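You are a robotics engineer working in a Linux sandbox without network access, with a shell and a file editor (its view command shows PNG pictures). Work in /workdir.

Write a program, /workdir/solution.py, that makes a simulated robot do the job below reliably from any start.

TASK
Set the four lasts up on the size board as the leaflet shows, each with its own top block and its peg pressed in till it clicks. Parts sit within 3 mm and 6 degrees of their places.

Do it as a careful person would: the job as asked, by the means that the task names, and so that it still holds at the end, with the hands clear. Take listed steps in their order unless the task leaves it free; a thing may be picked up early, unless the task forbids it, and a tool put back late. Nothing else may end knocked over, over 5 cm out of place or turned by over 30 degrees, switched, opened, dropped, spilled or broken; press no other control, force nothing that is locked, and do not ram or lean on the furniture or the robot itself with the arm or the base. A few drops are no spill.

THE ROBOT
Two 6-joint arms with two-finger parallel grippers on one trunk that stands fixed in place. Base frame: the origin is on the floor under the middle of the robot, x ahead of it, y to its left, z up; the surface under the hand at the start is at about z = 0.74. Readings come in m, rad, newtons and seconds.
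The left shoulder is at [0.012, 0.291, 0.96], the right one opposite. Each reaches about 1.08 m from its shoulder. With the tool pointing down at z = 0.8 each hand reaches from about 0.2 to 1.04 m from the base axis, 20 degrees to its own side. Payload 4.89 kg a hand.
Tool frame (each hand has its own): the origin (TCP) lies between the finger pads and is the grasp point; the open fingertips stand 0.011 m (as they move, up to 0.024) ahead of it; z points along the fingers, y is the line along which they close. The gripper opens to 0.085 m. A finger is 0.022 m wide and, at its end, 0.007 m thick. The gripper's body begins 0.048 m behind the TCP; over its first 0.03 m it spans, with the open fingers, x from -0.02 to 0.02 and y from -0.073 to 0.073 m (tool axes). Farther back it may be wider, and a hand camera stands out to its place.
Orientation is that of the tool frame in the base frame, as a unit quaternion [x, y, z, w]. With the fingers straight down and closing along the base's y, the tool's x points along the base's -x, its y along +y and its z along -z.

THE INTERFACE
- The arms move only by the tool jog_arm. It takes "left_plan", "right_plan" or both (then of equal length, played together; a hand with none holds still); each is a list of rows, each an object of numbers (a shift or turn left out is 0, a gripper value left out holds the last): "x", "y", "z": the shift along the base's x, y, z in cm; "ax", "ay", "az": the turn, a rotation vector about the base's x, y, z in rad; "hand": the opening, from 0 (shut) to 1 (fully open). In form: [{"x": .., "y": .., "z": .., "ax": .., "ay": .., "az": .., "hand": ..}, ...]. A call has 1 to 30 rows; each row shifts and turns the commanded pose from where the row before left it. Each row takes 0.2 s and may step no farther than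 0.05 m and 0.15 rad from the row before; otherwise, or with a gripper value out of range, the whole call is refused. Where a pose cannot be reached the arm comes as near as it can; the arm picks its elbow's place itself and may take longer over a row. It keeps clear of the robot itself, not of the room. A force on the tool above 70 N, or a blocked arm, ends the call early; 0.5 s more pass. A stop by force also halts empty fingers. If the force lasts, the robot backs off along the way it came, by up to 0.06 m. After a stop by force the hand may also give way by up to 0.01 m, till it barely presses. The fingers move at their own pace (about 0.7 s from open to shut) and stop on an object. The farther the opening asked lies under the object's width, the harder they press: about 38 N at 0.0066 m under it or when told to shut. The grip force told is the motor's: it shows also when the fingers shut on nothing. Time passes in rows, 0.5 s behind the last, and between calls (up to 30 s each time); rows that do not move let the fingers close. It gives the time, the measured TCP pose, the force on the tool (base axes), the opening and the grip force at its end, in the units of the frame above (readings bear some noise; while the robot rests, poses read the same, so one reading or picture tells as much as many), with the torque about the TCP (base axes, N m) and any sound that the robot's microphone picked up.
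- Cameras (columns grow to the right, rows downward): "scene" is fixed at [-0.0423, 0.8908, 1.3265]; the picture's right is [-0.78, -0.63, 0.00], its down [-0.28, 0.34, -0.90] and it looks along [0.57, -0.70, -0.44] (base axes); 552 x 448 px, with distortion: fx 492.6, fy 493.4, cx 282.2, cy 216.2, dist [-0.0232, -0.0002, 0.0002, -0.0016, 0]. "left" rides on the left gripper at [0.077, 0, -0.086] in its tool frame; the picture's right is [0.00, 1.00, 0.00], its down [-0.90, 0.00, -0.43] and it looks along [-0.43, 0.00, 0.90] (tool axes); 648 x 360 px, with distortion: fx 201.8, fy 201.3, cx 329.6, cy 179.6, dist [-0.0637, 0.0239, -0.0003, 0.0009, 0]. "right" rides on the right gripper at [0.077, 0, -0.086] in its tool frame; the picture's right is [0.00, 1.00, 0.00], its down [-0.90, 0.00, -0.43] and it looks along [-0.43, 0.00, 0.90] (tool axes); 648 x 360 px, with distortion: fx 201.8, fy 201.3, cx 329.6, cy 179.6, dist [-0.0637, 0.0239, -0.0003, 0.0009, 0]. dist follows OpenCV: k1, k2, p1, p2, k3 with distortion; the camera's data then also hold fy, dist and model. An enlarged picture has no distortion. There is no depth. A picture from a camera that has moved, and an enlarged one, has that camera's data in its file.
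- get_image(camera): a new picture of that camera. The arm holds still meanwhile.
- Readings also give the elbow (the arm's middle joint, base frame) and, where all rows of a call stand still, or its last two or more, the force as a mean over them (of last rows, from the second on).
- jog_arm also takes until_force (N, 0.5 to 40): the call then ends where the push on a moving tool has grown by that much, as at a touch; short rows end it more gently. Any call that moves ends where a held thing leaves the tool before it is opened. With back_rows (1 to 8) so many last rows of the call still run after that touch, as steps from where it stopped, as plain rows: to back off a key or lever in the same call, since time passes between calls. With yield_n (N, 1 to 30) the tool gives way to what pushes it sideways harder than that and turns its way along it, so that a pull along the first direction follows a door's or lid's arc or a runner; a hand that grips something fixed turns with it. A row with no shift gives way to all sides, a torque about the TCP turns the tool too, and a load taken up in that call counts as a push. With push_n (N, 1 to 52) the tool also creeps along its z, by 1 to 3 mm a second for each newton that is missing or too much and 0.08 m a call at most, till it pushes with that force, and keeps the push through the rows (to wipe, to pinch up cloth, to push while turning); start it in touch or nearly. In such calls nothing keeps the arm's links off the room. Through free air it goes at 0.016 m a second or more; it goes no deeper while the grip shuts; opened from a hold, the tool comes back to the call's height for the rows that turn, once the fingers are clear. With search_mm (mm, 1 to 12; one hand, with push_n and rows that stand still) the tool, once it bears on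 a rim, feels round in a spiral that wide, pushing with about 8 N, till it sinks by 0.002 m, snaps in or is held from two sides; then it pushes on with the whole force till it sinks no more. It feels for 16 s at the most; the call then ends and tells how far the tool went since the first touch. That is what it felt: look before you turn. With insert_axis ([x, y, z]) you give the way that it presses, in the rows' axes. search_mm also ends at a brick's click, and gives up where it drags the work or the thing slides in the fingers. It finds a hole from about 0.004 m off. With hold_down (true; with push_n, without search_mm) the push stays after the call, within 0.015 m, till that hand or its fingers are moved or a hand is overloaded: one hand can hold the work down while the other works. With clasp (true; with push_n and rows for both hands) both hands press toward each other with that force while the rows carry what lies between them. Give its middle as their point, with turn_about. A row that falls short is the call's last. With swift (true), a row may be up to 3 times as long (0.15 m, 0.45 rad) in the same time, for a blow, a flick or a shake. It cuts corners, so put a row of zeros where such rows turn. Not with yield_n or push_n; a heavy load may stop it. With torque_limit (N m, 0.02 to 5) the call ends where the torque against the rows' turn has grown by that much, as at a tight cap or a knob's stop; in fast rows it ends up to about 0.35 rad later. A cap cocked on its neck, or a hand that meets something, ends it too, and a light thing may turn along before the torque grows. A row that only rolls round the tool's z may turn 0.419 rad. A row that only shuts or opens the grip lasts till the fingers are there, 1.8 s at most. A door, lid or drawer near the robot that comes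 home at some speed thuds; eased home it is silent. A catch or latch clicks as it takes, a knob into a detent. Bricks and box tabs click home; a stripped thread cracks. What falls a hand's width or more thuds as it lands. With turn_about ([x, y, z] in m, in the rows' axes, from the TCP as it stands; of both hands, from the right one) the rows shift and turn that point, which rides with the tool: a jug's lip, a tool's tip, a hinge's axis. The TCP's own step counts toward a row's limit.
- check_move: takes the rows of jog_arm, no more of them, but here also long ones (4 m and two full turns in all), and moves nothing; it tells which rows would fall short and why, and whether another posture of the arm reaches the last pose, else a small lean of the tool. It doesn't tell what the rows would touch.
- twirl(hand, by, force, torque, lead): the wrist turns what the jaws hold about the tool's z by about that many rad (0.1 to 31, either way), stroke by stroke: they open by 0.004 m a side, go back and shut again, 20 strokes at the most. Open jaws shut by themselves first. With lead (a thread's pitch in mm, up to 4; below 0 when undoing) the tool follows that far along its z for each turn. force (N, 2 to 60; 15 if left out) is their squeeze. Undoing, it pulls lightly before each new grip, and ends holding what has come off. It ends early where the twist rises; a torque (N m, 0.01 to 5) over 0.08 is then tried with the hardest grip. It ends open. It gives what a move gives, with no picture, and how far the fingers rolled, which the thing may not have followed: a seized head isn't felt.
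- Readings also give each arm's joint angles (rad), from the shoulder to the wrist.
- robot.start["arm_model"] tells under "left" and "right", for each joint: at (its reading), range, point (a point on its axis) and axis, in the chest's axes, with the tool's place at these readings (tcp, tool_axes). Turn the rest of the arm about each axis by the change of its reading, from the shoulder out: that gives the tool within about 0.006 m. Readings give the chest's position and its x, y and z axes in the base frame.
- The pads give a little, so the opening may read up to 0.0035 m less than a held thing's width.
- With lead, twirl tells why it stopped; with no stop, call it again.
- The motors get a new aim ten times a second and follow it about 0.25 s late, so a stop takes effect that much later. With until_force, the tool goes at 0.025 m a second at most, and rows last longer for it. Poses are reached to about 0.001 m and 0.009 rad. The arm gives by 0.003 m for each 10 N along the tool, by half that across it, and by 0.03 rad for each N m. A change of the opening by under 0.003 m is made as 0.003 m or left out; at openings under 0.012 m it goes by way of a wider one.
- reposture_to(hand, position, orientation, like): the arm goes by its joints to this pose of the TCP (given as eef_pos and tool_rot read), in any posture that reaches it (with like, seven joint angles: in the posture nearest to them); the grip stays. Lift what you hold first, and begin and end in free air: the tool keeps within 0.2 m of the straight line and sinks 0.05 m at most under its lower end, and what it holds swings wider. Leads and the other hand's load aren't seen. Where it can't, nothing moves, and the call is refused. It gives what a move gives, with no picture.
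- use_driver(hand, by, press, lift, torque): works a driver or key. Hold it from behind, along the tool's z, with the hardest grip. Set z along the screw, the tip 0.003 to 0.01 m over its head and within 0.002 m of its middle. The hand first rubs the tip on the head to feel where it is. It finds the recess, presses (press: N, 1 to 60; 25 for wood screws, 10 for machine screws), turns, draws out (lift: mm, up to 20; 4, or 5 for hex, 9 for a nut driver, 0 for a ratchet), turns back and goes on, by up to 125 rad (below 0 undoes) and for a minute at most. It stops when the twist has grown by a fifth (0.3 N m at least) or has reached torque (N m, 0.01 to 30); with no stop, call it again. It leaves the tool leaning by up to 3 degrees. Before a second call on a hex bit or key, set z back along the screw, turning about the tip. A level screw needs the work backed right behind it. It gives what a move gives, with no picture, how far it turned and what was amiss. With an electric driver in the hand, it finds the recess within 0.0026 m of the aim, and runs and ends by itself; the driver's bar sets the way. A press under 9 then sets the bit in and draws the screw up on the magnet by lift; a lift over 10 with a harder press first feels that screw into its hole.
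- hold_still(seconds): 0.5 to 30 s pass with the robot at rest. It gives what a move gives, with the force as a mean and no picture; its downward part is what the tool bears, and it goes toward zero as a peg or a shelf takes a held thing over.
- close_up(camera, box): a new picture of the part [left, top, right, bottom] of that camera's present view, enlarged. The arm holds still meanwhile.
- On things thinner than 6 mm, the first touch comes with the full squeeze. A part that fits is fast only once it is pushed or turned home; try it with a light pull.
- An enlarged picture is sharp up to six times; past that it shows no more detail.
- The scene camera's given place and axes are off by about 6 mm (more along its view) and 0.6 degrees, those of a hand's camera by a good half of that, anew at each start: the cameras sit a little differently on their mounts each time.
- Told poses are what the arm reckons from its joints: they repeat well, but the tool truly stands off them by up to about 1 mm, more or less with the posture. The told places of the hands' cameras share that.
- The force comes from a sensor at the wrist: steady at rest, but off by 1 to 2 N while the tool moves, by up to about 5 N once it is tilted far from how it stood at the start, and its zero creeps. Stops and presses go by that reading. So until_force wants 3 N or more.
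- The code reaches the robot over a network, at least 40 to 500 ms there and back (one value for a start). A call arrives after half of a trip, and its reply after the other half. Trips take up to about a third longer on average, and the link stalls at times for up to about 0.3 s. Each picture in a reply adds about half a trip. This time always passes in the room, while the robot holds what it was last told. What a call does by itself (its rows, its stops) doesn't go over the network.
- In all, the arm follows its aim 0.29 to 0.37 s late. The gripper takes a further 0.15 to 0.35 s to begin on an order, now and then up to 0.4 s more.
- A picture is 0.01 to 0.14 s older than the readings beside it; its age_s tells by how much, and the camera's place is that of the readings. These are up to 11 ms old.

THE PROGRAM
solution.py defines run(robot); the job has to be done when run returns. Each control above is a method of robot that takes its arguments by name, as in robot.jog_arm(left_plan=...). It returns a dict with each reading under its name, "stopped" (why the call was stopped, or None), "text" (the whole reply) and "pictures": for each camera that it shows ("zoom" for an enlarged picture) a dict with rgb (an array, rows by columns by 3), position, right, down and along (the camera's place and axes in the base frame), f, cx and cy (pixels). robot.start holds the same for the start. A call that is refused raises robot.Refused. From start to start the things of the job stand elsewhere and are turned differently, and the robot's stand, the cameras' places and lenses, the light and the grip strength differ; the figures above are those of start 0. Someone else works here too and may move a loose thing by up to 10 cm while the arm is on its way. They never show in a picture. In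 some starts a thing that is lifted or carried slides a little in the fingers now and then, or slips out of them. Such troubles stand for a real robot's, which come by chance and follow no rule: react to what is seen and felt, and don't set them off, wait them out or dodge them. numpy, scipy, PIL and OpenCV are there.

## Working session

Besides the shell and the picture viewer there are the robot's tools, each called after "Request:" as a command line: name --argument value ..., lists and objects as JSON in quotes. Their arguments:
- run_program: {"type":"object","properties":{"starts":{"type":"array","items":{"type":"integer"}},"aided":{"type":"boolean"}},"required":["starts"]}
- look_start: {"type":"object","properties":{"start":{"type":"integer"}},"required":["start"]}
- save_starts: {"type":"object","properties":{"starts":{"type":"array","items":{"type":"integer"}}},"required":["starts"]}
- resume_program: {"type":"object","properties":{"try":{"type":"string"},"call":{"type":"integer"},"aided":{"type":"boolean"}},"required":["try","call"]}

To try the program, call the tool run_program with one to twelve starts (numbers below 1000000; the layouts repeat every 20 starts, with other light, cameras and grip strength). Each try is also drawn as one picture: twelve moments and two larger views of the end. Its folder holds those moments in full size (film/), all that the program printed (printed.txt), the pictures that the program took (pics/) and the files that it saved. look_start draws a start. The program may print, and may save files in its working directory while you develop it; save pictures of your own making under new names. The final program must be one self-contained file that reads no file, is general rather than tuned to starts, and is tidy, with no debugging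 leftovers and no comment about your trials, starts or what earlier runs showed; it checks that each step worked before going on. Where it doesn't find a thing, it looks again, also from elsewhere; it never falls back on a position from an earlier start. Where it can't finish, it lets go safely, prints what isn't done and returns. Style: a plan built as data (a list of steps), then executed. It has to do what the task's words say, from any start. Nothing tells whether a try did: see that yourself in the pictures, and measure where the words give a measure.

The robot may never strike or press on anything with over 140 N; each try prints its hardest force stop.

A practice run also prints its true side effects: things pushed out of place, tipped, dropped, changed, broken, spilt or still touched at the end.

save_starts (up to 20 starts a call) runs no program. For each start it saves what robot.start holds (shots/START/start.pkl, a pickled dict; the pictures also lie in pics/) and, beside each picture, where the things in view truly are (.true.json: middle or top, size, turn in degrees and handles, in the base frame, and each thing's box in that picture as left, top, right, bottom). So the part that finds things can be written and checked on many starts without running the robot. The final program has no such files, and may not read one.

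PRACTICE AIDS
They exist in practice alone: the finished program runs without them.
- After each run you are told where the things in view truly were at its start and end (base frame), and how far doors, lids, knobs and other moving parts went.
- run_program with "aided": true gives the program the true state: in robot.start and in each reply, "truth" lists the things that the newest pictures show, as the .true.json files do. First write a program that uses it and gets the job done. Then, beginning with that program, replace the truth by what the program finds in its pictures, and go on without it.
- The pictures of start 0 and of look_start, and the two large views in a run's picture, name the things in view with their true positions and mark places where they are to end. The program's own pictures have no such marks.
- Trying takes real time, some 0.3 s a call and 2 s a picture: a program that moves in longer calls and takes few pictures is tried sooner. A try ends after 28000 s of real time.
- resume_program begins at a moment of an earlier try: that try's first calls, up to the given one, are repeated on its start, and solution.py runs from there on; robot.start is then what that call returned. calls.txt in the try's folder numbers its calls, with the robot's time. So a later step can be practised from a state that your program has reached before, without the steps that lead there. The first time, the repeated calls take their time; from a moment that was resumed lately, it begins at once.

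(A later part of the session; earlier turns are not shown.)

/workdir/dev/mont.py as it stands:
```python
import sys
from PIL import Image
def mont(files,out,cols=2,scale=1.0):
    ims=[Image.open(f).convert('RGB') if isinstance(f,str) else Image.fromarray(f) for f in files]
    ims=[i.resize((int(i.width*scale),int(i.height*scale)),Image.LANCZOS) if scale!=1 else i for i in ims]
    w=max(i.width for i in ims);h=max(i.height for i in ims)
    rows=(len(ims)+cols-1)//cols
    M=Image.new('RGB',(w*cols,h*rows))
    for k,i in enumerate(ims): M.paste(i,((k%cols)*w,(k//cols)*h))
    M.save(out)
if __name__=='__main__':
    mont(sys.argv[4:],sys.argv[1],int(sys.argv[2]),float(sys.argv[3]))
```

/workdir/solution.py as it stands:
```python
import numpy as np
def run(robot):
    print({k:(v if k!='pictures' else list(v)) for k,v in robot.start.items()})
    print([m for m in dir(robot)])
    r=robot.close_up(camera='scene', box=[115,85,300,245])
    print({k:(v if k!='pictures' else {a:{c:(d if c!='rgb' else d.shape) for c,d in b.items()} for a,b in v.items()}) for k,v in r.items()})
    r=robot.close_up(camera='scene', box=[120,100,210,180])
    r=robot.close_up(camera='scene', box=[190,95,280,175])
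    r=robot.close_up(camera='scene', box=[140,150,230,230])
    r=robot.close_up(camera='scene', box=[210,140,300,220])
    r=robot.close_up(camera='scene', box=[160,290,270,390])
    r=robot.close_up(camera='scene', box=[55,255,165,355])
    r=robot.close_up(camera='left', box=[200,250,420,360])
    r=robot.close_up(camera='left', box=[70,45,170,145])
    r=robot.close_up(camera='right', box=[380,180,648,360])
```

View /workdir/pics/a.png

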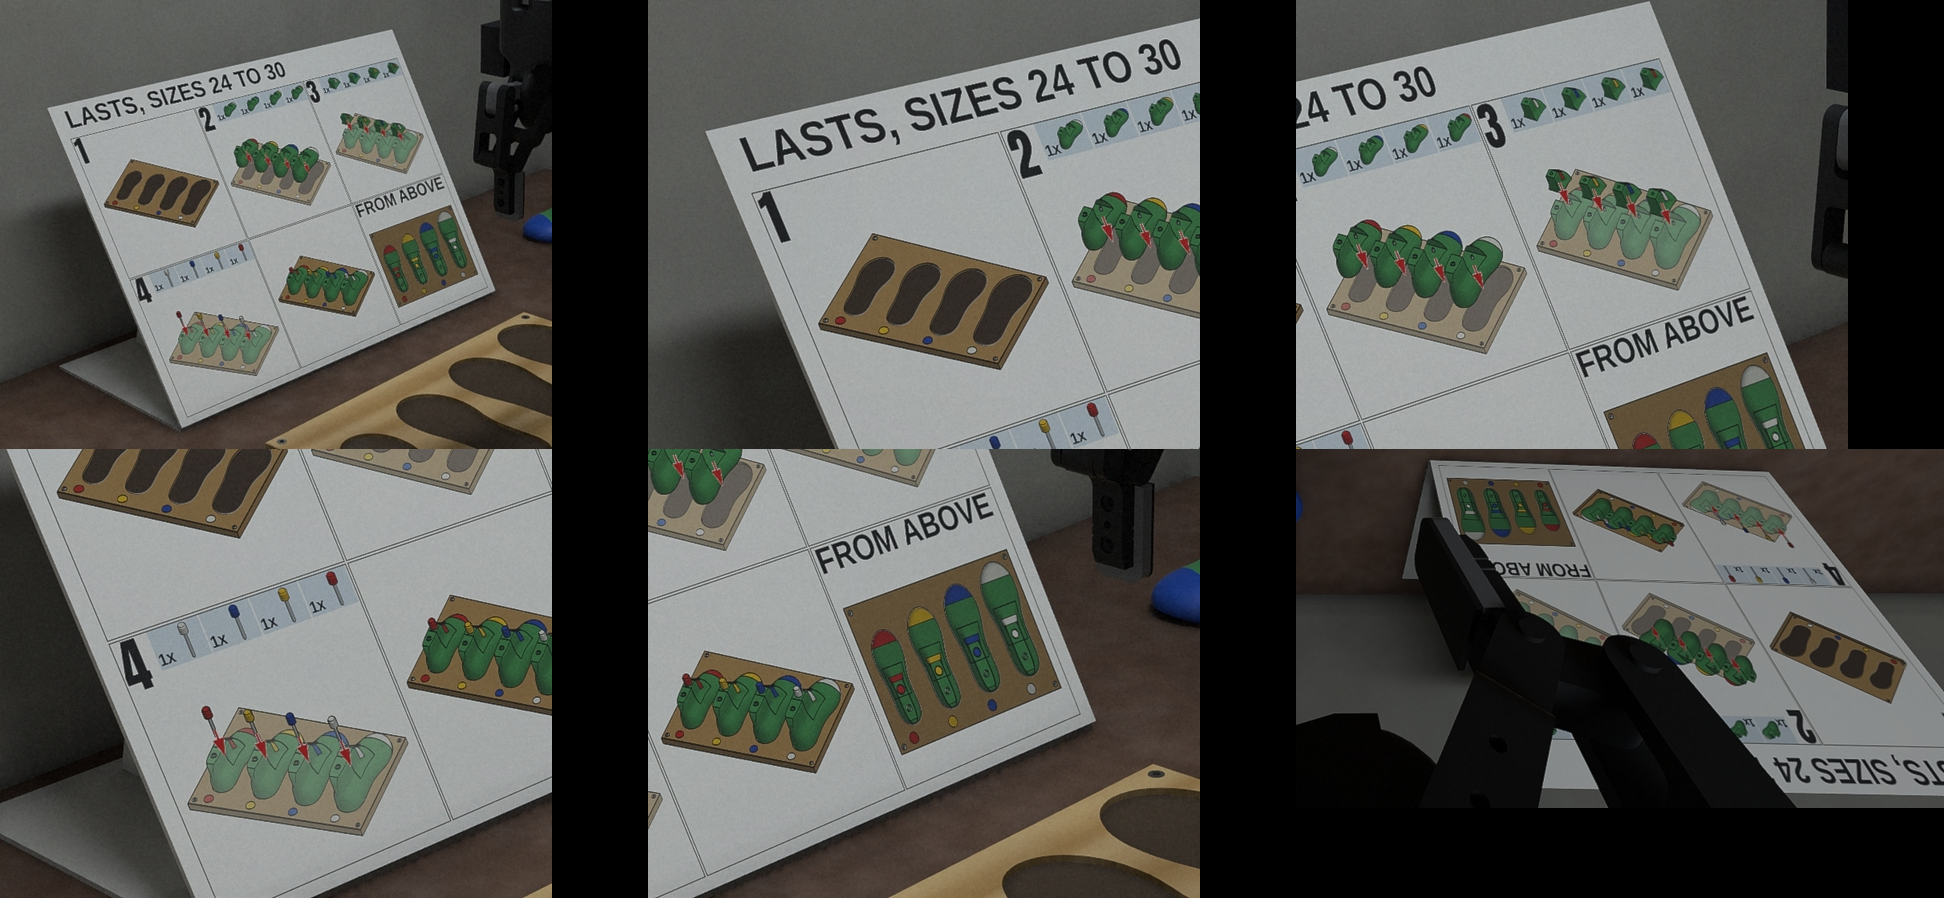

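View /workdir/pics/b.png

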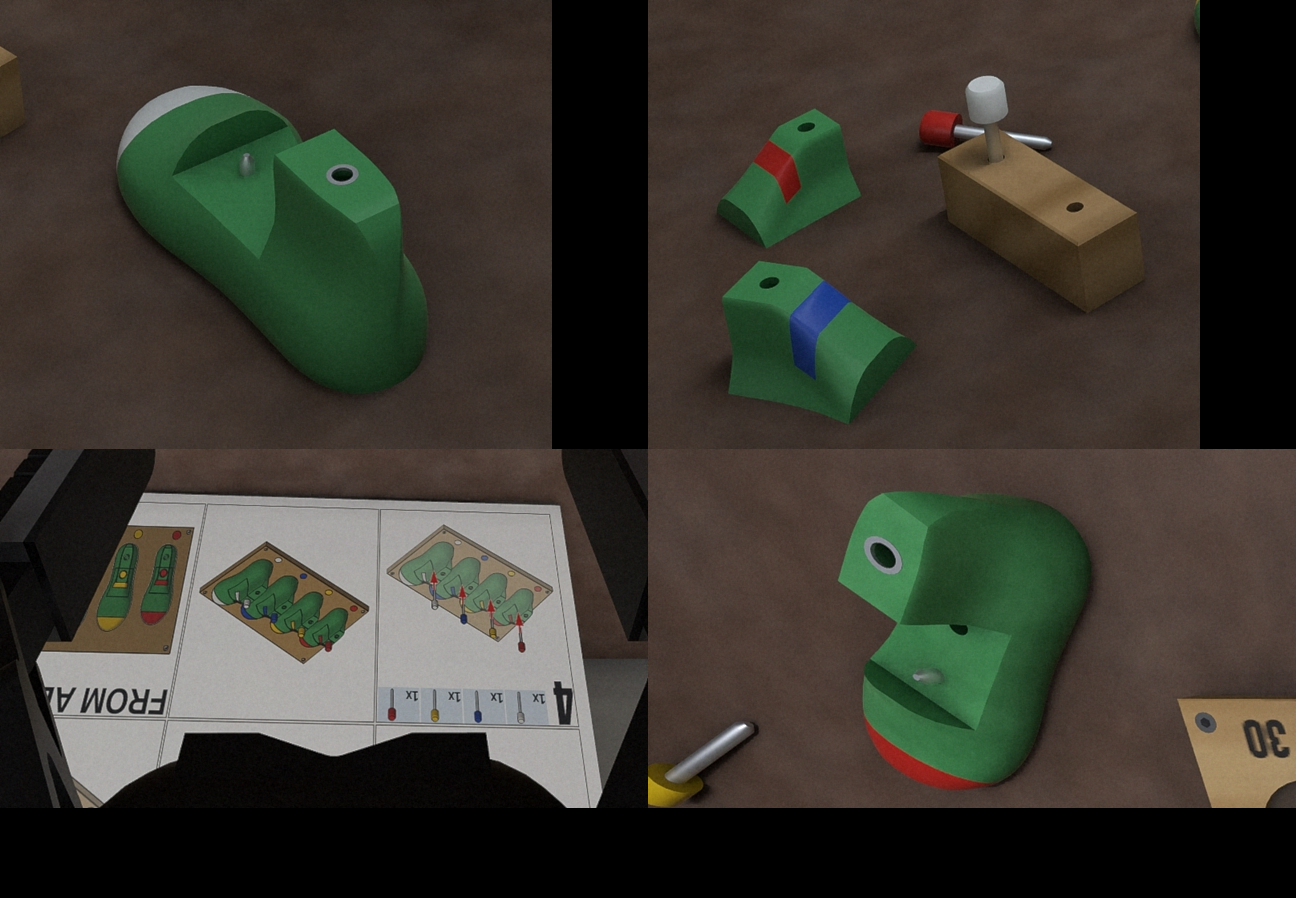

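```bash
cd /workdir; cat > dev/tr.py <<'E'
import json,pickle,sys
for s in range(20):
    d=pickle.load(open(f'shots/{s}/start.pkl','rb'))
    T={}
    for c in ['scene','left','right']:
        for t in json.load(open(f'shots/{s}/pics/000_{c}.true.json'))['things']:
            T[(t['name'],tuple(t['centre']))]=t
    print(s,'L',d['left_eef_pos'],'R',d['right_eef_pos'],'cam',d['pictures']['scene']['position'],d['chest position'], len(T))
    o=[]
    for t in T.values():
        n=t['name'].replace('-toed last','L').replace('-striped top block','B').replace('locking peg','P%d'%round(t['size'][2]*1000)).replace('last leaflet','leaf')
        o.append(f"{n}({t['centre'][0]:.2f},{t['centre'][1]:.2f},{t['yaw']:.0f}"+(f",t{t['tilt']}" if t['tilt'] else '')+")")
    print('   ',' '.join(o), min(t['foot_top_z'][0] for t in T.values() if 'last' in t['name']))
E
python3 dev/tr.py; python3 dev/mont.py pics/a.png 5 0.7 shots/{0..19}/pics/000_scene.png
```

```text
0 L [0.5529, 0.0928, 0.9914] R [0.6851, -0.3546, 1.0706] cam [-0.0423  0.8908  1.3265] [0.0, 0.0002, 0.9599] 13
    redL(0.50,-0.23,-43) redB(0.78,0.53,90) yellowL(0.70,0.30,-17) yellowB(0.74,-0.31,172) blueL(0.86,-0.41,65) blueB(0.67,0.58,-154) whiteL(0.48,0.45,-14) whiteB(0.70,-0.20,105) P60(0.75,0.44,-85,t83) P63(0.54,-0.38,119,t84) P66(0.64,-0.39,-90) P69(0.69,0.47,-90) leaf(0.93,0.03,-92) 0.74
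1 L [0.5602, 0.0291, 1.0809] R [0.412, -0.4363, 1.0552] cam [ 0.191  -1.026   1.0952] [0.0001, -0.0, 0.9599] 13
    redL(0.35,-0.42,-116) redB(0.43,0.45,10) yellowL(0.62,0.17,16) yellowB(0.82,-0.47,116) blueL(0.52,-0.30,-5) blueB(0.74,0.42,58) whiteL(0.40,0.24,-148) whiteB(0.72,-0.40,-156) P60(0.84,0.33,-96,t83) P63(0.62,-0.40,-48,t84) P66(0.59,-0.49,-90) P69(0.65,0.37,-90) leaf(0.84,-0.07,-87) 0.74
2 L [0.5502, 0.1062, 1.0441] R [0.6207, -0.4329, 1.0637] cam [-0.0787  0.6895  1.2917] [-0.0, 0.0001, 0.9599] 13
    redL(0.67,-0.28,-6) redB(0.88,0.38,3) yellowL(0.47,0.28,8) yellowB(0.69,-0.18,17) blueL(0.48,-0.18,11) blueB(0.85,0.29,95) whiteL(0.56,0.39,8) whiteB(0.73,-0.39,160) P60(0.71,0.50,9,t83) P63(0.56,-0.45,48,t84) P66(0.59,-0.39,-90) P69(0.65,0.47,-90) leaf(0.85,-0.00,-89) 0.74
3 L [0.6652, 0.1384, 1.0135] R [0.6193, -0.3593, 1.0138] cam [ 0.0981 -0.7165  1.3356] [0.0001, -0.0001, 0.96] 13
    redL(0.80,-0.27,136) redB(0.79,0.41,44) yellowL(0.51,0.34,2) yellowB(0.65,-0.43,-150) blueL(0.49,-0.22,-167) blueB(0.61,0.62,85) whiteL(0.60,0.43,-2) whiteB(0.67,-0.24,-5) P60(0.50,0.52,163,t83) P63(0.52,-0.38,162,t84) P66(0.59,-0.34,-90) P69(0.65,0.52,-90) leaf(0.87,0.07,-90) 0.74
4 L [0.5318, 0.178, 1.0621] R [0.54, -0.2992, 1.045] cam [0.2801 1.0926 1.1458] [-0.0, -0.0001, 0.9601] 13
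    redL(0.51,-0.23,-12) redB(0.71,0.63,80) yellowL(0.48,0.33,177) yellowB(0.73,-0.37,-46) blueL(0.61,-0.13,-179) blueB(0.71,0.35,-127) whiteL(0.69,0.45,2) whiteB(0.55,-0.45,21) P60(0.54,0.47,70,t83) P63(0.76,-0.19,75,t84) P66(0.59,-0.34,-90) P69(0.65,0.52,-90) leaf(0.88,0.10,-90) 0.74
5 L [0.5466, 0.1249, 0.9821] R [0.6551, -0.4415, 0.9786] cam [0.0077 0.9234 1.1678] [-0.0, -0.0, 0.9603] 13
    redL(0.43,-0.35,-92) redB(0.62,0.57,-84) yellowL(0.53,0.33,-1) yellowB(0.73,-0.40,-76) blueL(0.56,-0.20,-6) blueB(0.74,0.35,44) whiteL(0.47,0.49,119) whiteB(0.56,-0.48,-48) P60(0.66,0.32,-145,t83) P63(0.69,-0.14,-168,t84) P66(0.59,-0.39,-90) P69(0.65,0.47,-90) leaf(0.87,0.05,-93) 0.74
6 L [0.5577, 0.0534, 1.0573] R [0.5907, -0.5436, 1.0218] cam [ 0.2297 -0.9006  1.2281] [-0.0003, 0.0, 0.9599] 13
    redL(0.52,-0.44,84) redB(0.82,0.23,-102) yellowL(0.59,0.23,5) yellowB(0.75,-0.40,-111) blueL(0.58,-0.26,-172) blueB(0.88,0.33,-40) whiteL(0.58,0.39,130) whiteB(0.73,-0.30,100) P60(0.77,0.12,7,t83) P63(0.62,-0.37,-102,t84) P66(0.64,-0.44,-90) P69(0.69,0.42,-90) leaf(0.90,-0.06,-87) 0.74
7 L [0.5568, 0.0603, 1.0696] R [0.5698, -0.3849, 1.0169] cam [0.0161 0.729  1.1836] [0.0001, -0.0001, 0.9599] 13
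    redL(0.65,-0.30,4) redB(0.89,0.30,-85) yellowL(0.48,0.23,5) yellowB(0.72,-0.39,-11) blueL(0.47,-0.26,-4) blueB(0.80,0.44,-106) whiteL(0.59,0.34,-8) whiteB(0.81,-0.30,-161) P60(0.81,0.28,64,t83) P63(0.55,-0.39,-58,t84) P66(0.59,-0.44,-90) P69(0.65,0.42,-90) leaf(0.84,-0.01,-90) 0.74
8 L [0.5548, 0.0782, 1.0367] R [0.4645, -0.3913, 0.9982] cam [0.0805 1.1421 1.2743] [-0.0, -0.0, 0.9599] 12
    redL(0.69,-0.35,159) redB(0.83,0.03,-43) yellowL(0.70,0.25,-6) yellowB(0.94,-0.43,-158) blueL(0.68,-0.25,0) blueB(0.84,0.20,-96) whiteL(0.91,0.36,-102) whiteB(0.92,-0.30,141) P60(0.56,0.40,13,t83) P63(0.85,-0.42,-9,t84) P66(0.69,-0.44,-90) P69(0.74,0.42,-90) 0.74
9 L [0.5483, 0.1174, 1.0649] R [0.483, -0.366, 1.0616] cam [-0.0735  1.1747  1.1666] [-0.0, -0.0001, 0.96] 12
    redL(0.72,-0.31,0) redB(0.66,0.57,-58) yellowL(0.74,0.29,168) yellowB(0.71,-0.46,-146) blueL(0.69,-0.21,6) blueB(0.92,0.49,39) whiteL(0.67,0.43,-17) whiteB(0.95,-0.19,-72) P60(0.83,0.47,-72,t83) P63(0.60,-0.31,-121,t84) P66(0.74,-0.39,-90) P69(0.80,0.47,-90) 0.74
10 L [0.7047, 0.2155, 0.9897] R [0.6105, -0.2156, 1.0066] cam [ 0.1051 -0.6624  1.245 ] [0.0, 0.0001, 0.96] 13
    redL(0.71,-0.20,33) redB(0.70,0.36,-82) yellowL(0.95,0.45,-39) yellowB(1.00,-0.16,87) blueL(0.87,-0.25,-87) blueB(0.79,0.43,128) whiteL(0.50,0.35,146) whiteB(0.66,-0.38,-159) P60(0.62,0.62,-169,t83) P63(0.66,-0.10,-132,t84) P66(0.74,-0.34,-90) P69(0.80,0.52,-90) leaf(0.99,0.13,-91) 0.74
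11 L [0.5933, 0.2033, 1.0741] R [0.6404, -0.4343, 1.0519] cam [ 0.3418 -0.8475  1.2664] [-0.0001, -0.0001, 0.9601] 13
    redL(0.46,-0.23,-146) redB(0.89,0.43,-9) yellowL(0.61,0.33,162) yellowB(0.61,-0.38,121) blueL(0.88,-0.22,-32) blueB(0.89,0.51,-39) whiteL(0.68,0.45,-1) whiteB(0.86,-0.36,19) P60(0.74,0.62,31,t83) P63(0.58,-0.26,-177,t84) P66(0.69,-0.34,-90) P69(0.74,0.52,-90) leaf(0.93,0.11,-91) 0.74
12 L [0.5962, 0.1146, 0.9895] R [0.5735, -0.4175, 1.0405] cam [0.194  0.9739 1.1883] [-0.0001, 0.0002, 0.9601] 13
    redL(0.45,-0.35,-84) redB(0.63,0.40,-96) yellowL(0.59,0.28,1) yellowB(0.64,-0.19,-153) blueL(0.49,-0.20,173) blueB(0.89,0.30,1) whiteL(0.38,0.39,122) whiteB(0.82,-0.34,-44) P60(0.61,0.51,-104,t83) P63(0.75,-0.44,-80,t84) P66(0.59,-0.39,-90) P69(0.65,0.47,-90) leaf(0.84,0.04,-92) 0.74
13 L [0.5277, 0.1886, 1.0277] R [0.609, -0.3968, 1.0116] cam [ 0.0392 -0.6418  1.3298] [0.0, 0.0001, 0.9599] 12
    redL(0.47,-0.31,26) redB(0.83,0.59,-169) yellowL(0.69,0.33,-2) yellowB(0.95,-0.24,62) blueL(0.67,-0.16,-16) blueB(0.83,0.04,-80) whiteL(0.59,0.45,-8) whiteB(0.82,-0.20,-115) P60(0.82,0.51,110,t83) P63(0.81,-0.28,158,t84) P66(0.69,-0.34,-90) P69(0.74,0.52,-90) 0.74
14 L [0.6441, 0.0609, 1.0046] R [0.5145, -0.4561, 1.0062] cam [0.1019 0.9242 1.2745] [0.0001, -0.0003, 0.9598] 13
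    redL(0.53,-0.37,3) redB(0.71,0.53,113) yellowL(0.58,0.23,17) yellowB(0.50,-0.50,141) blueL(0.51,-0.27,171) blueB(0.82,0.41,-41) whiteL(0.54,0.35,-5) whiteB(0.83,-0.27,-30) P60(0.55,0.44,-2,t83) P63(0.79,-0.49,27,t84) P66(0.59,-0.44,-90) P69(0.65,0.42,-90) leaf(0.85,0.01,-82) 0.74
15 L [0.5568, 0.0611, 1.0613] R [0.6699, -0.4436, 1.0173] cam [ 0.145  -0.9353  1.1134] [-0.0001, 0.0, 0.9598] 12
    redL(0.56,-0.33,-10) redB(0.67,0.27,137) yellowL(0.75,0.57,15) yellowB(0.75,-0.33,12) blueL(0.74,-0.20,7) blueB(0.77,0.29,-177) whiteL(0.51,0.31,-153) whiteB(0.81,-0.48,-154) P60(0.85,0.30,-25,t83) P63(0.60,-0.48,-143,t84) P66(0.69,-0.39,-90) P69(0.74,0.47,-90) 0.74
16 L [0.5541, 0.0848, 1.0316] R [0.5211, -0.3718, 1.0697] cam [-0.0198 -0.7598  1.2904] [0.0001, -0.0001, 0.96] 13
    redL(0.59,-0.54,-144) redB(0.89,0.34,128) yellowL(0.58,0.23,2) yellowB(0.91,-0.39,-58) blueL(0.41,-0.24,-164) blueB(0.80,0.43,8) whiteL(0.65,0.34,-7) whiteB(0.85,-0.31,4) P60(0.76,0.20,-94,t83) P63(0.65,-0.39,-78,t84) P66(0.64,-0.44,-90) P69(0.69,0.42,-90) leaf(0.92,-0.00,-92) 0.74
17 L [0.5501, 0.1046, 1.0382] R [0.5114, -0.3955, 1.0276] cam [0.4429 0.8857 1.2076] [-0.0001, -0.0002, 0.96] 13
    redL(0.50,-0.35,2) redB(0.59,0.27,162) yellowL(0.45,0.30,-110) yellowB(0.66,-0.35,-161) blueL(0.53,-0.25,-178) blueB(0.84,0.27,-93) whiteL(0.82,0.40,1) whiteB(0.77,-0.34,108) P60(0.70,0.27,-104,t83) P63(0.71,-0.45,-33,t84) P66(0.59,-0.44,-90) P69(0.65,0.42,-90) leaf(0.85,-0.01,-96) 0.74
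18 L [0.6343, 0.1595, 0.9944] R [0.5361, -0.294, 1.0836] cam [0.043  0.8973 1.0769] [-0.0, -0.0001, 0.9599] 13
    redL(0.48,-0.20,-3) redB(0.73,0.20,109) yellowL(0.52,0.29,175) yellowB(0.70,-0.26,125) blueL(0.58,-0.49,-156) blueB(0.69,0.29,-109) whiteL(0.47,0.47,120) whiteB(0.84,-0.28,-54) P60(0.82,0.42,-134,t83) P63(0.46,-0.35,-152,t84) P66(0.59,-0.39,-90) P69(0.65,0.47,-90) leaf(0.88,0.06,-89) 0.74
19 L [0.5508, 0.1047, 0.9898] R [0.4834, -0.4636, 1.0292] cam [-0.0141  1.1429  1.5113] [-0.0002, -0.0001, 0.9599] 13
    redL(0.82,-0.55,-41) redB(0.73,0.30,125) yellowL(0.70,0.19,8) yellowB(0.74,-0.40,115) blueL(0.68,-0.29,-18) blueB(0.52,0.24,175) whiteL(0.65,0.47,-19) whiteB(0.90,-0.33,-57) P60(0.83,0.24,3,t83) P63(0.51,-0.38,-40,t84) P66(0.64,-0.49,-90) P69(0.69,0.37,-90) leaf(0.93,-0.06,-90) 0.74
```

View /workdir/pics/a.png

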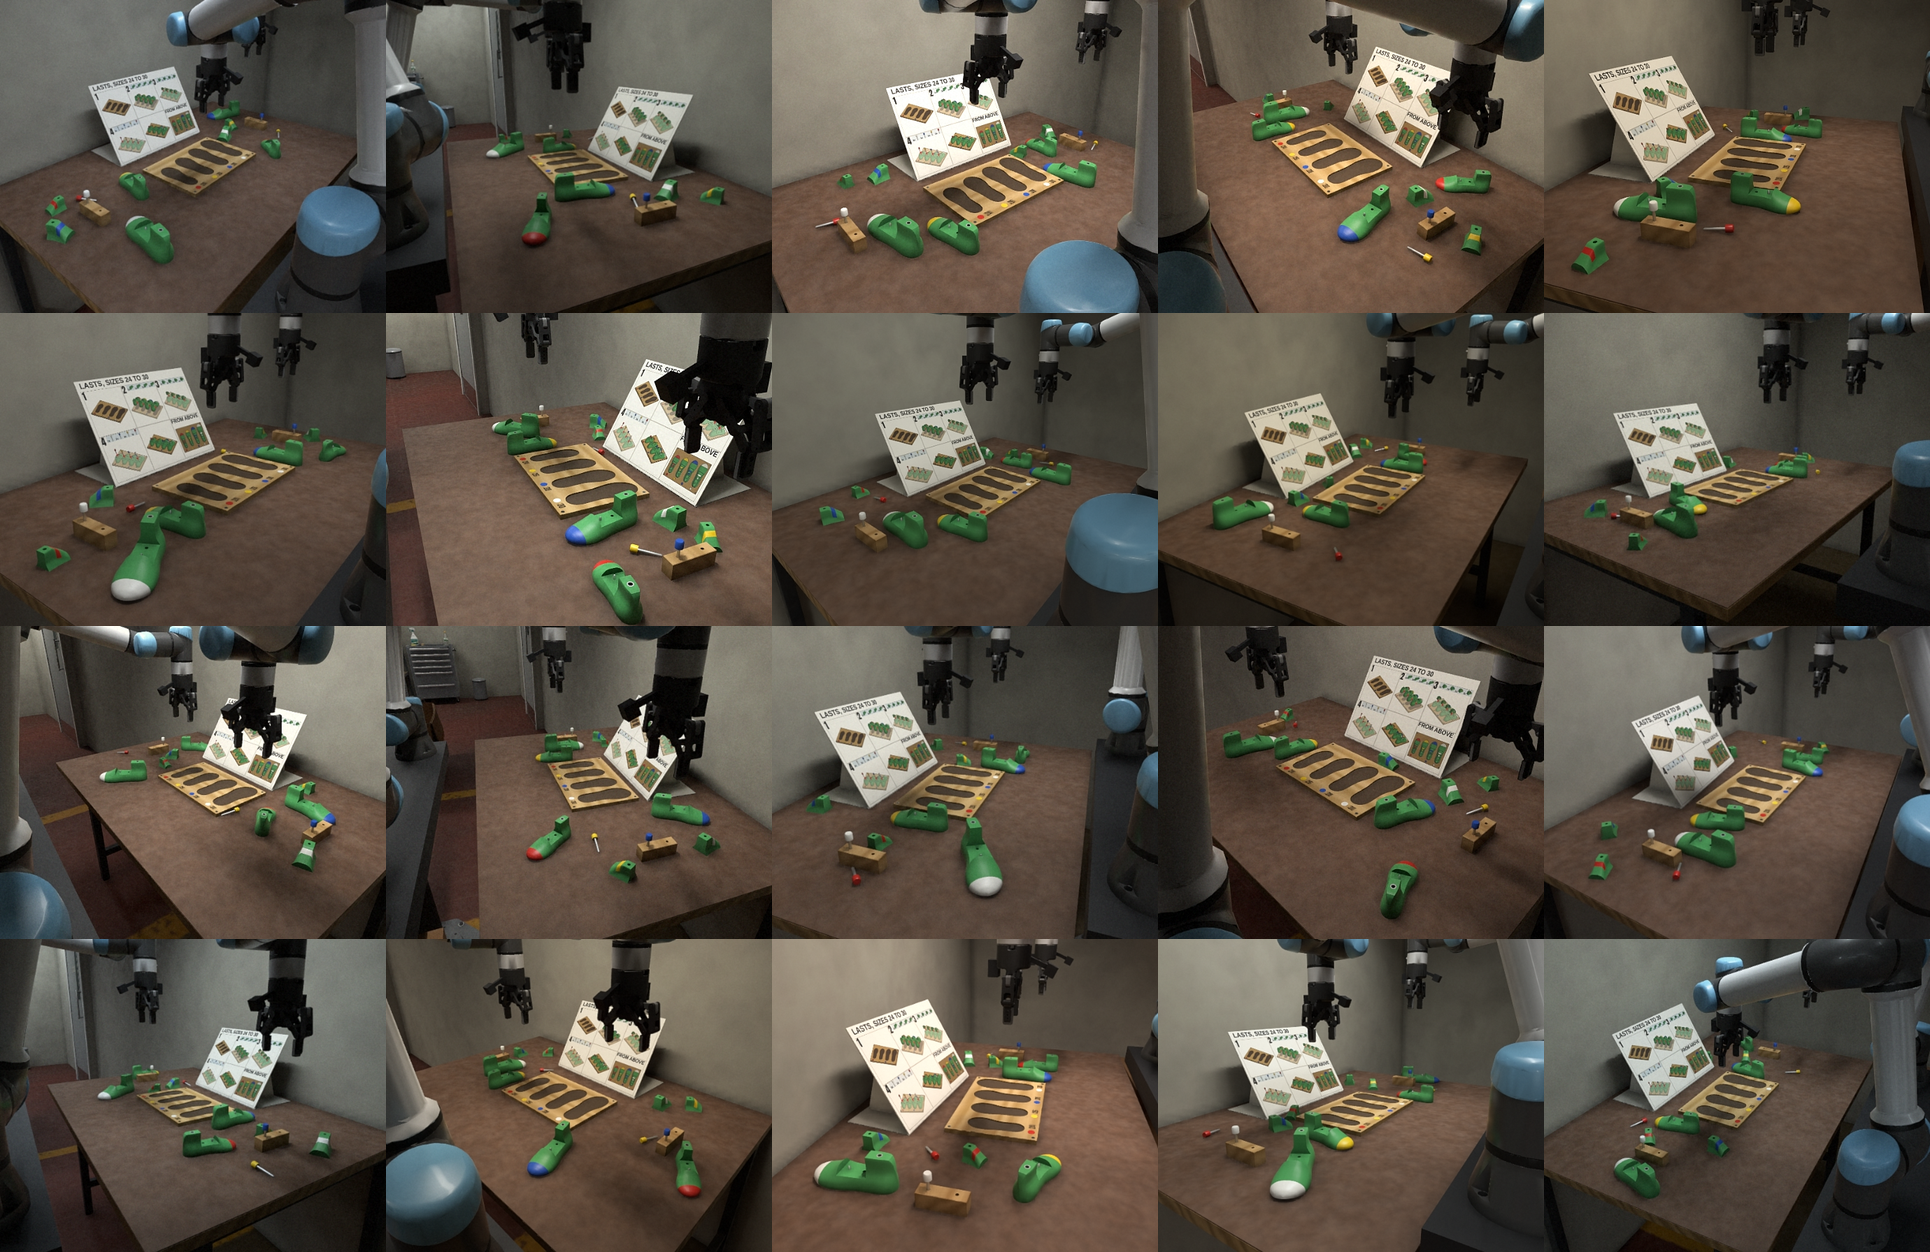

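```bash
cd /workdir; cat > dev/exlib.py <<'E'
import numpy as np, pickle, json
from scipy.spatial.transform import Rotation as Rot
DOWN=np.array([[-1.,0,0],[0,1,0],[0,0,-1]])
CAM_P=np.array([0.077,0,-0.086]); 
def Rz(a): return Rot.from_rotvec([0,0,a]).as_matrix()
def Ry(a): return Rot.from_rotvec([0,a,0]).as_matrix()
def Rx(a): return Rot.from_rotvec([a,0,0]).as_matrix()
CAM_R=np.array([[0,-0.9033,-0.4291],[1,0,0],[0,-0.4291,0.9033]])
class Ex:
    def __init__(s,robot):
        s.r=robot; s.st=dict(robot.start); s.log=[]; s.n=0
    def upd(s,r):
        s.st.update(r); return r
    def pose(s,h): return np.array(s.st[h+'_eef_pos']),Rot.from_quat(s.st[h+'_tool_rot']).as_matrix()
    def rows(s,h,p,R,step=0.045,turn=0.14,hand=None):
        p0,R0=s.pose(h); d=np.array(p)-p0; w=Rot.from_matrix(R@R0.T).as_rotvec()
        n=max(1,int(np.ceil(max(np.linalg.norm(d)/step,np.linalg.norm(w)/turn))))
        row=dict(zip(['x','y','z','ax','ay','az'],[float(v) for v in np.r_[d*100/n,w/n]]))
        if hand is not None: row['hand']=hand
        return [dict(row) for _ in range(n)]
    def go(s,h,p,R,rest=2,kw={},**k):
        rows=s.rows(h,p,R,**k)+[{'x':0}]*rest
        for i in range(0,len(rows),30):
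            r=s.upd(s.r.jog_arm(**{h+'_plan':rows[i:i+30]},**kw))
            if r['stopped']: print('STOP',r['stopped']);break
        p1,R1=s.pose(h)
        print('go',h,np.round(p,4),'err mm',np.round((p1-p)*1000,1),'rot',np.round(Rot.from_matrix(R1@R.T).as_rotvec(),4),'t',r['t'],list(r.get('pictures',{})))
        return r
    def hand(s,h,w):
        r=s.upd(s.r.jog_arm(**{h+'_plan':[{'hand':w/0.085}]}))
        print('hand',w,r[h+'_opening'],r[h+'_finger_force']); return r
    def snap(s,h,target,half,tag=''):
        p,R=s.pose(h); c=p+R@CAM_P; X=(R@CAM_R).T@(np.array(target)-c)
        u=324+201.8*X[0]/X[2]; v=180+201.8*X[1]/X[2]; hv=max(30,201.8*half/X[2]); hu=hv*1.8
        u=np.clip(u,hu,648-hu); v=np.clip(v,hv,360-hv)
        r=s.r.close_up(camera=h,box=[int(max(0,u-hu)),int(max(0,v-hv)),int(min(648,u+hu)),int(min(360,v+hv))])
        s.log.append(dict(tag=tag,h=h,p=p,R=R,pic=r['pictures']['zoom'],target=target,st={k:v for k,v in s.st.items() if k.startswith(h)}))
    def full(s,h,tag=''):
        r=s.r.get_image(camera=h)
        p,R=s.pose(h if h!='scene' else 'left')
        s.log.append(dict(tag=tag,h=h,p=p,R=R,pic=r['pictures'][h],st={k:v for k,v in s.st.items() if k.startswith(h)}))
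        return r
    def view(s,h,target,yaw,pitch,dist):
        R=Rz(yaw)@Ry(pitch)@DOWN
        a=R@CAM_R[:,2]
        c=np.array(target)-a*dist
        return s.go(h,c-R@CAM_P,R)
    def save(s): pickle.dump(s.log,open('log.pkl','wb'))
def thing(robot,name):
    return [t for t in robot.start['truth'] if t['name'].startswith(name)][0]
E
cat dev/exlib.py > solution.py; cat >> solution.py <<'E'
def run(robot):
    e=Ex(robot); h='left'
    r=e.go(h,[0.45,0.3,1.0],DOWN); print(r['text']); print(list(r))
    r=e.full(h,'full'); print(r['text'], {k:v for k,v in r['pictures'][h].items() if k!='rgb'})
    L=thing(robot,'white-toed')['centre']
    for yaw,pitch in [(-2.4,0),(-1.8,0),(-1.0,0),(-0.25,0),(-0.25,0.44),(0.5,0),(1.3,0),(2.1,0),(2.9,0),(2.9,0.44),(1.3,0.44),(1.3,-0.5),(0.5,-0.5),(-0.25,-0.5),(-1.8,0.44)]:
        e.view(h,L,yaw,pitch,0.26); e.snap(h,L,0.085,'last')
    e.go(h,[0.5,0.4,1.0],DOWN)
    B=thing(robot,'blue-striped')['centre']
    for yaw,pitch in [(-2.0,0),(-1.1,0),(-1.1,-0.5),(-0.3,-0.5),(0.45,-0.5),(0.45,0),(0.45,0.44),(1.2,0),(2.0,0),(2.0,0.44),(2.8,0)]:
        e.view(h,B,yaw,pitch,0.24); e.snap(h,B,0.036,'block')
    e.go(h,[0.55,0.45,1.0],Rz(1.4)@DOWN)
    P=[0.70,0.46,0.77]
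    for yaw,pitch in [(1.5,0),(1.5,-0.5),(0,0),(0,0.44),(-1.5,0)]:
        e.view(h,P,yaw,pitch,0.25); e.snap(h,P,0.06,'peg')
    e.go(h,[0.5,0.2,1.0],DOWN)
    C=[0.66,0.03,0.75]
    for yaw,pitch in [(0,0.44),(0,0),(-1.2,0.2),(-2,0.44),(0,0.3),(1.2,0.2)]:
        e.view(h,C,yaw,pitch,0.36); e.snap(h,C,0.15,'board')
    e.save()
E
```

```text
(no output)
```

Request:
run_program --starts '[0]' --aided true

```text
start 0: the program ran to its end; ended at 144 s after 79 calls; force stops 0; side effects: none; picture: runs/003_start0/film.png
truly, at the start (base frame, m): red-toed last middle [0.497, -0.225, 0.77], turned -43.0 degrees; red-striped top block middle [0.782, 0.526, 0.758], turned 90.0 degrees; yellow-toed last middle [0.701, 0.302, 0.773], turned -17.0 degrees; yellow-striped top block middle [0.744, -0.307, 0.759], turned 172.0 degrees; blue-toed last middle [0.86, -0.414, 0.775], turned 65.0 degrees; blue-striped top block middle [0.669, 0.58, 0.761], turned -154.0 degrees; white-toed last middle [0.481, 0.445, 0.778], turned -14.0 degrees; white-striped top block middle [0.703, -0.2, 0.762], turned 105.0 degrees; locking peg middle [0.753, 0.442, 0.746], turned -85.0 degrees; locking peg middle [0.543, -0.376, 0.746], turned 119.0 degrees; locking peg middle [0.639, -0.393, 0.778], turned -90.0 degrees; locking peg middle [0.695, 0.473, 0.78], turned -90.0 degrees; last leaflet middle [0.925, 0.026, 0.873], turned -92.0 degrees
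truly, at the end (base frame, m): red-toed last middle [0.497, -0.225, 0.77], turned -43.0 degrees; red-striped top block middle [0.782, 0.526, 0.758], turned 90.0 degrees; yellow-toed last middle [0.701, 0.302, 0.773], turned -17.0 degrees; yellow-striped top block middle [0.744, -0.307, 0.759], turned 172.0 degrees; blue-toed last middle [0.86, -0.414, 0.775], turned 65.0 degrees; blue-striped top block middle [0.669, 0.58, 0.761], turned -154.0 degrees; white-toed last middle [0.481, 0.445, 0.778], turned -14.0 degrees; white-striped top block middle [0.703, -0.2, 0.762], turned 105.0 degrees; locking peg middle [0.753, 0.442, 0.746], turned -85.0 degrees; locking peg middle [0.543, -0.376, 0.746], turned 119.0 degrees; locking peg middle [0.639, -0.393, 0.778], turned -90.0 degrees; locking peg middle [0.695, 0.473, 0.78], turned -90.0 degrees; last leaflet middle [0.925, 0.026, 0.873], turned -92.0 degrees
 err mm [  9.1 -74.1   0.2] rot [ 0.0043 -0.005   0.7454] t 50.1 []
go left [0.4737 0.4137 0.9274] err mm [1.8 0.1 0.6] rot [0.0055 0.004  0.0007] t 55.8 []
go left [0.5 0.4 1. ] err mm [ 0.1  0.6 -0.6] rot [ 0.004 -0.004  0.004] t 60.7 []
go left [0.6798 0.6036 0.8918] err mm [ 0.5 -0.8 -0.6] rot [ 0.0022 -0.0034  0.0017] t 65.2 []
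go left [0.6572 0.6032 0.8918] err mm [ 0.7  0.3 -0.2] rot [-0.0007  0.0027 -0.0028] t 68.6 []
go left [0.6302 0.6562 0.8633] err mm [-0.2  0.1 -0. ] rot [-0.0004  0.0023  0.0002] t 71.4 []
go left [0.5873 0.6053 0.8633] err mm [-0.6  0.   1. ] rot [-0.0001 -0.0007 -0.0004] t 74.7 []
go left [0.592  0.5428 0.8633] err mm [ 0.9  0.1 -0.4] rot [-0.0008 -0.0021  0.0035] t 78.0 []
go left [0.6456 0.5687 0.8918] err mm [-0.6 -0.3 -0.2] rot [ 0.0015  0.0024 -0.0003] t 80.8 []
go left [0.698  0.594  0.8904] err mm [ 0.  -0.1 -0.5] rot [-0.0039 -0.0047 -0.0005] t 83.7 []
go left [0.6596 0.5558 0.8918] err mm [-0.6  0.5  0.6] rot [-0.0034  0.005  -0.0018] t 87.2 []
go left [0.6798 0.5564 0.8918] err mm [ 0.5  0.2 -0.1] rot [-0.0006  0.0028  0.0011] t 90.5 []
go left [0.6556 0.6093 0.8904] err mm [ 0.  -0.3  0.1] rot [ 0.0059 -0.0019  0.0006] t 93.3 []
go left [0.6935 0.5713 0.8918] err mm [-0.1  0.  -0.1] rot [-0.0003 -0.002  -0.0022] t 96.8 []
go left [0.55 0.45 1.  ] err mm [ 0.4 -0.2 -0.4] rot [-0.0026  0.0031 -0.0005] t 100.8 []
go left [0.6979 0.4298 0.9098] err mm [0.2 0.1 0.3] rot [ 0.0028 -0.0001  0.0043] t 103.1 []
go left [0.6934 0.3666 0.8782] err mm [-0.1  0.1  0. ] rot [-0.0011  0.0018  0.0012] t 106.0 []
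go left [0.6697 0.46   0.9098] err mm [-0.1  0.7 -0. ] rot [-0.004 -0.002  0.002] t 110.4 []
go left [0.7322 0.46   0.9094] err mm [-0.5 -0.1 -0.7] rot [-0.0009 -0.0005 -0.0039] t 113.3 []
go left [0.6979 0.4902 0.9098] err mm [ 0.3 -0.2  0.3] rot [ 0.0058 -0.0026 -0.0015] t 117.8 []
go left [0.5 0.2 1. ] err mm [ 0.  -0.3  0.6] rot [0.002 0.002 0.002] t 122.1 []
go left [0.6918 0.03   0.9994] err mm [ 0.  -0.9 -0. ] rot [ 0.     -0.0087  0.    ] t 124.8 []
go left [0.5825 0.03   0.9892] err mm [ 0.2  0.7 -0.4] rot [-0.004  0.006 -0.002] t 127.7 []
go left [0.6497 0.0565 0.9998] err mm [-0.6 -0.6  0.2] rot [-0.0043 -0.0057  0.0047] t 131.5 []
go left [0.6468 0.0011 0.9994] err mm [-0.1  0.8 -0.1] rot [0.0056 0.0027 0.0008] t 134.8 []
go left [0.6567 0.03   1.0014] err mm [ 0.5  0.4 -0.5] rot [ 0.0034 -0.0029 -0.0046] t 139.8 []
go left [0.6497 0.0035 0.9998] err mm [ 0.5 -0.  -0.1] rot [-0.0002  0.0014 -0.0012] t 143.7 []
```

```bash
cd /workdir; head -c 3800 runs/003_start0/printed.txt; ls runs/003_start0; P=runs/003_start0/pics; ls $P | grep png | tr '\n' ' '; python3 dev/mont.py pics/a.png 3 1 $(ls $P/*zoom.png | head -15);  python3 dev/mont.py pics/b.png 3 1 $(ls $P/*zoom.png | tail -n +16 | head -11); python3 dev/mont.py pics/c.png 3 1 $(ls $P/*zoom.png | tail -n +27) $P/001_left.png
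```

```text
go left [0.45 0.3  1.  ] err mm [-0.3 -0.5 -0.6] rot [0.    0.    0.002] t 2.5 []
t: 2.5
left_eef_pos: [0.4497, 0.2995, 0.9994]
left_tool_rot: [-0.001, 1.0, 0.0, 0.0]
left_contact_force: [-0.1, -0.3, -0.2]
left_mean force: [-0.38, 0.6, -0.17]
left_wrist_torque: [0.04, -0.01, 0.02]
left_opening: 0.0851
left_finger_force: 0.0
left_joint angles: [-0.035, -0.195, 0.0, 2.119, 1.923, 1.571, -0.035]
left_elbow: [-0.0222, 0.4101, 1.377]
right_eef_pos: [0.685, -0.3548, 1.0706]
right_tool_rot: [-0.001, 1.0, -0.002, 0.001]
right_contact_force: [-0.2, -0.5, 0.2]
right_mean force: [-0.3, -0.5, 0.04]
right_wrist_torque: [0.06, -0.02, 0.0]
right_opening: 0.0851
right_finger_force: 0.2
right_joint angles: [-0.11, 0.3, 0.0, 1.408, 1.709, 1.574, -0.112]
right_elbow: [0.1851, -0.427, 1.3661]
left joints allow a turn about the tool's z of: [2.967, -2.967]
chest position: [0.0, 0.0002, 0.9599]
chest axes: [[1.0, 0.0, 0.0], [0.0, 1.0, 0.0], [0.0, 0.0, 1.0]]
['stopped', 'text', 't', 'left_eef_pos', 'left_tool_rot', 'left_contact_force', 'left_mean force', 'left_wrist_torque', 'left_opening', 'left_finger_force', 'left_joint angles', 'left_elbow', 'right_eef_pos', 'right_tool_rot', 'right_contact_force', 'right_mean force', 'right_wrist_torque', 'right_opening', 'right_finger_force', 'right_joint angles', 'right_elbow', "left joints allow a turn about the tool's z of", 'chest position', 'chest axes', 'truth', 'pictures']
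taken {'position': array([0.3731, 0.2992, 1.0861]), 'right': array([7.0e-04, 1.0e+00, 1.2e-03]), 'down': array([ 0.9033, -0.0011,  0.4291]), 'along': array([ 4.291e-01,  7.000e-04, -9.033e-01]), 'f': 201.8, 'cx': 329.6, 'cy': 179.6, 'fy': 201.3, 'dist': array([-0.0637,  0.0239, -0.0003,  0.0009,  0.    ]), 'model': 'radial', 'age_s': 0.044}
go left [0.5065 0.4683 0.9269] err mm [1.1 0.6 0.6] rot [ 0.0033 -0.003  -0.0032] t 8.2 []
go left [0.4889 0.4787 0.9269] err mm [0.7 0.  0.8] rot [-0.0044 -0.0009 -0.0018] t 11.4 []
go left [0.4623 0.4741 0.9269] err mm [-0.4 -0.4 -0.1] rot [ 0.0018 -0.001  -0.0016] t 14.6 []
go left [0.4475 0.4536 0.9269] err mm [ 0.5 -0.1 -0.6] rot [-0.006   0.0007  0.0013] t 17.9 []
go left [0.5121 0.4371 0.9274] err mm [-0.   0.   0.3] rot [ 0.0014 -0.0035  0.001 ] t 20.8 []
go left [0.4507 0.4284 0.9269] err mm [-0.9 -0.1  0.3] rot [0.0034 0.0029 0.0011] t 24.3 []
go left [0.4718 0.4117 0.9269] err mm [ 0.8  0.1 -0.2] rot [-0.004  0.002 -0.003] t 27.4 []
go left [0.4985 0.4152 0.9269] err mm [0.  0.6 0. ] rot [ 0.0017 -0.001   0.0033] t 30.8 []
go left [0.5146 0.4367 0.9269] err mm [-0.3 -0.2  0.2] rot [0.0002 0.002  0.0011] t 34.0 []
go left [0.4498 0.4527 0.9274] err mm [ 0.6 -0.3 -0. ] rot [ 0.0019 -0.0028  0.0018] t 36.9 []
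go left [0.4896 0.476  0.9274] err mm [ 0.3  0.3 -0.4] rot [-0.0004  0.0003 -0.0012] t 41.6 []
go left [0.4538 0.347  0.8921] err mm [-0.2  0.2  0.1] rot [0.0022 0.0007 0.003 ] t 45.0 []
go left [0.3917 0.3962 0.8921] err mm [ 0.5 -0.9  0.1] rot [ 0.0039 -0.004   0.0034] t 48.2 []
go left [0.3825 0.4702 0.8921] err mm [  9.1 -74.1   0.2] rot [ 0.0043 -0.005   0.7454] t 50.1 []
go left [0.4737 0.4137 0.9274] err mm [1.8 0.1 0.6] rot [0.0055 0.004  0.0007] t 55.8 []
go left [0.5 0.4 1. ] err mm [ 0.1  0.6 -0.6] rot [ 0.004 -0.004  0.004] t 60.7 []
go left [0.6798 0.6036 0.8918] err mm [ 0.5 -0.8 -0.6] rot [ 0.0022 -0.0034  0.0017] t 65.2 []
go left [0.6572 0.6032 0.8918] err mm [ 0.7  0.3 -0.2] rot [-0.0007  0.0027 -0.0028] t 68.6 []
go left [0.6302 0.6562 0.8633] err mm [-0.2  0.1 -0. ] rot [-0.0004  0.0023  0.0002] t 71.4 []
go left [0.5873 0.6053 0.8633] err mm [-0.6  0.   1. ] rot [-0.0001 -0.0007 -0.0004] t 74.7 []
go left [0.592  0.5428 0.8633] err mm [ 0.9  0.1 -0.4] rot [-0.0008 -0.0021  0.0035] t 78.0 []
go left [0.6456 0.5687 0.8918] err mm [-0.6 -0.3 -0.2] rot [ 0.0015  0.0024 -0calls.txt
film
film.png
log.pkl
pics
printed.txt
solution.py
000_left.png 000_right.png 000_scene.png 002_left.png 005_zoom.png 007_zoom.png 010_zoom.png 012_zoom.png 015_zoom.png 017_zoom.png 020_zoom.png 022_zoom.png 025_zoom.png 027_zoom.png 030_zoom.png 032_zoom.png 035_zoom.png 037_zoom.png 040_zoom.png 044_zoom.png 046_zoom.png 049_zoom.png 051_zoom.png 054_zoom.png 056_zoom.png 059_zoom.png 061_zoom.png 064_zoom.png 066_zoom.png 069_zoom.png 073_zoom.png 075_zoom.png 078_zoom.png 080_zoom.png 083_zoom.png 087_zoom.png 089_zoom.png 092_zoom.png 094_zoom.png 097_zoom.png 099_zoom.png Traceback (most recent call last):
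  File "/workdir/dev/mont.py", line 12, in <module>
    mont(sys.argv[4:],sys.argv[1],int(sys.argv[2]),float(sys.argv[3]))
    ~~~~^^^^^^^^^^^^^^^^^^^^^^^^^^^^^^^^^^^^^^^^^^^^^^^^^^^^^^^^^^^^^^
  File "/workdir/dev/mont.py", line 4, in mont
    ims=[Image.open(f).convert('RGB') if isinstance(f,str) else Image.fromarray(f) for f in files]
         ~~~~~~~~~~^^^
    fp = builtins.open(filename, "rb")
FileNotFoundError: [Errno 2] No such file or directory: 'runs/003_start0/pics/001_left.png'
```

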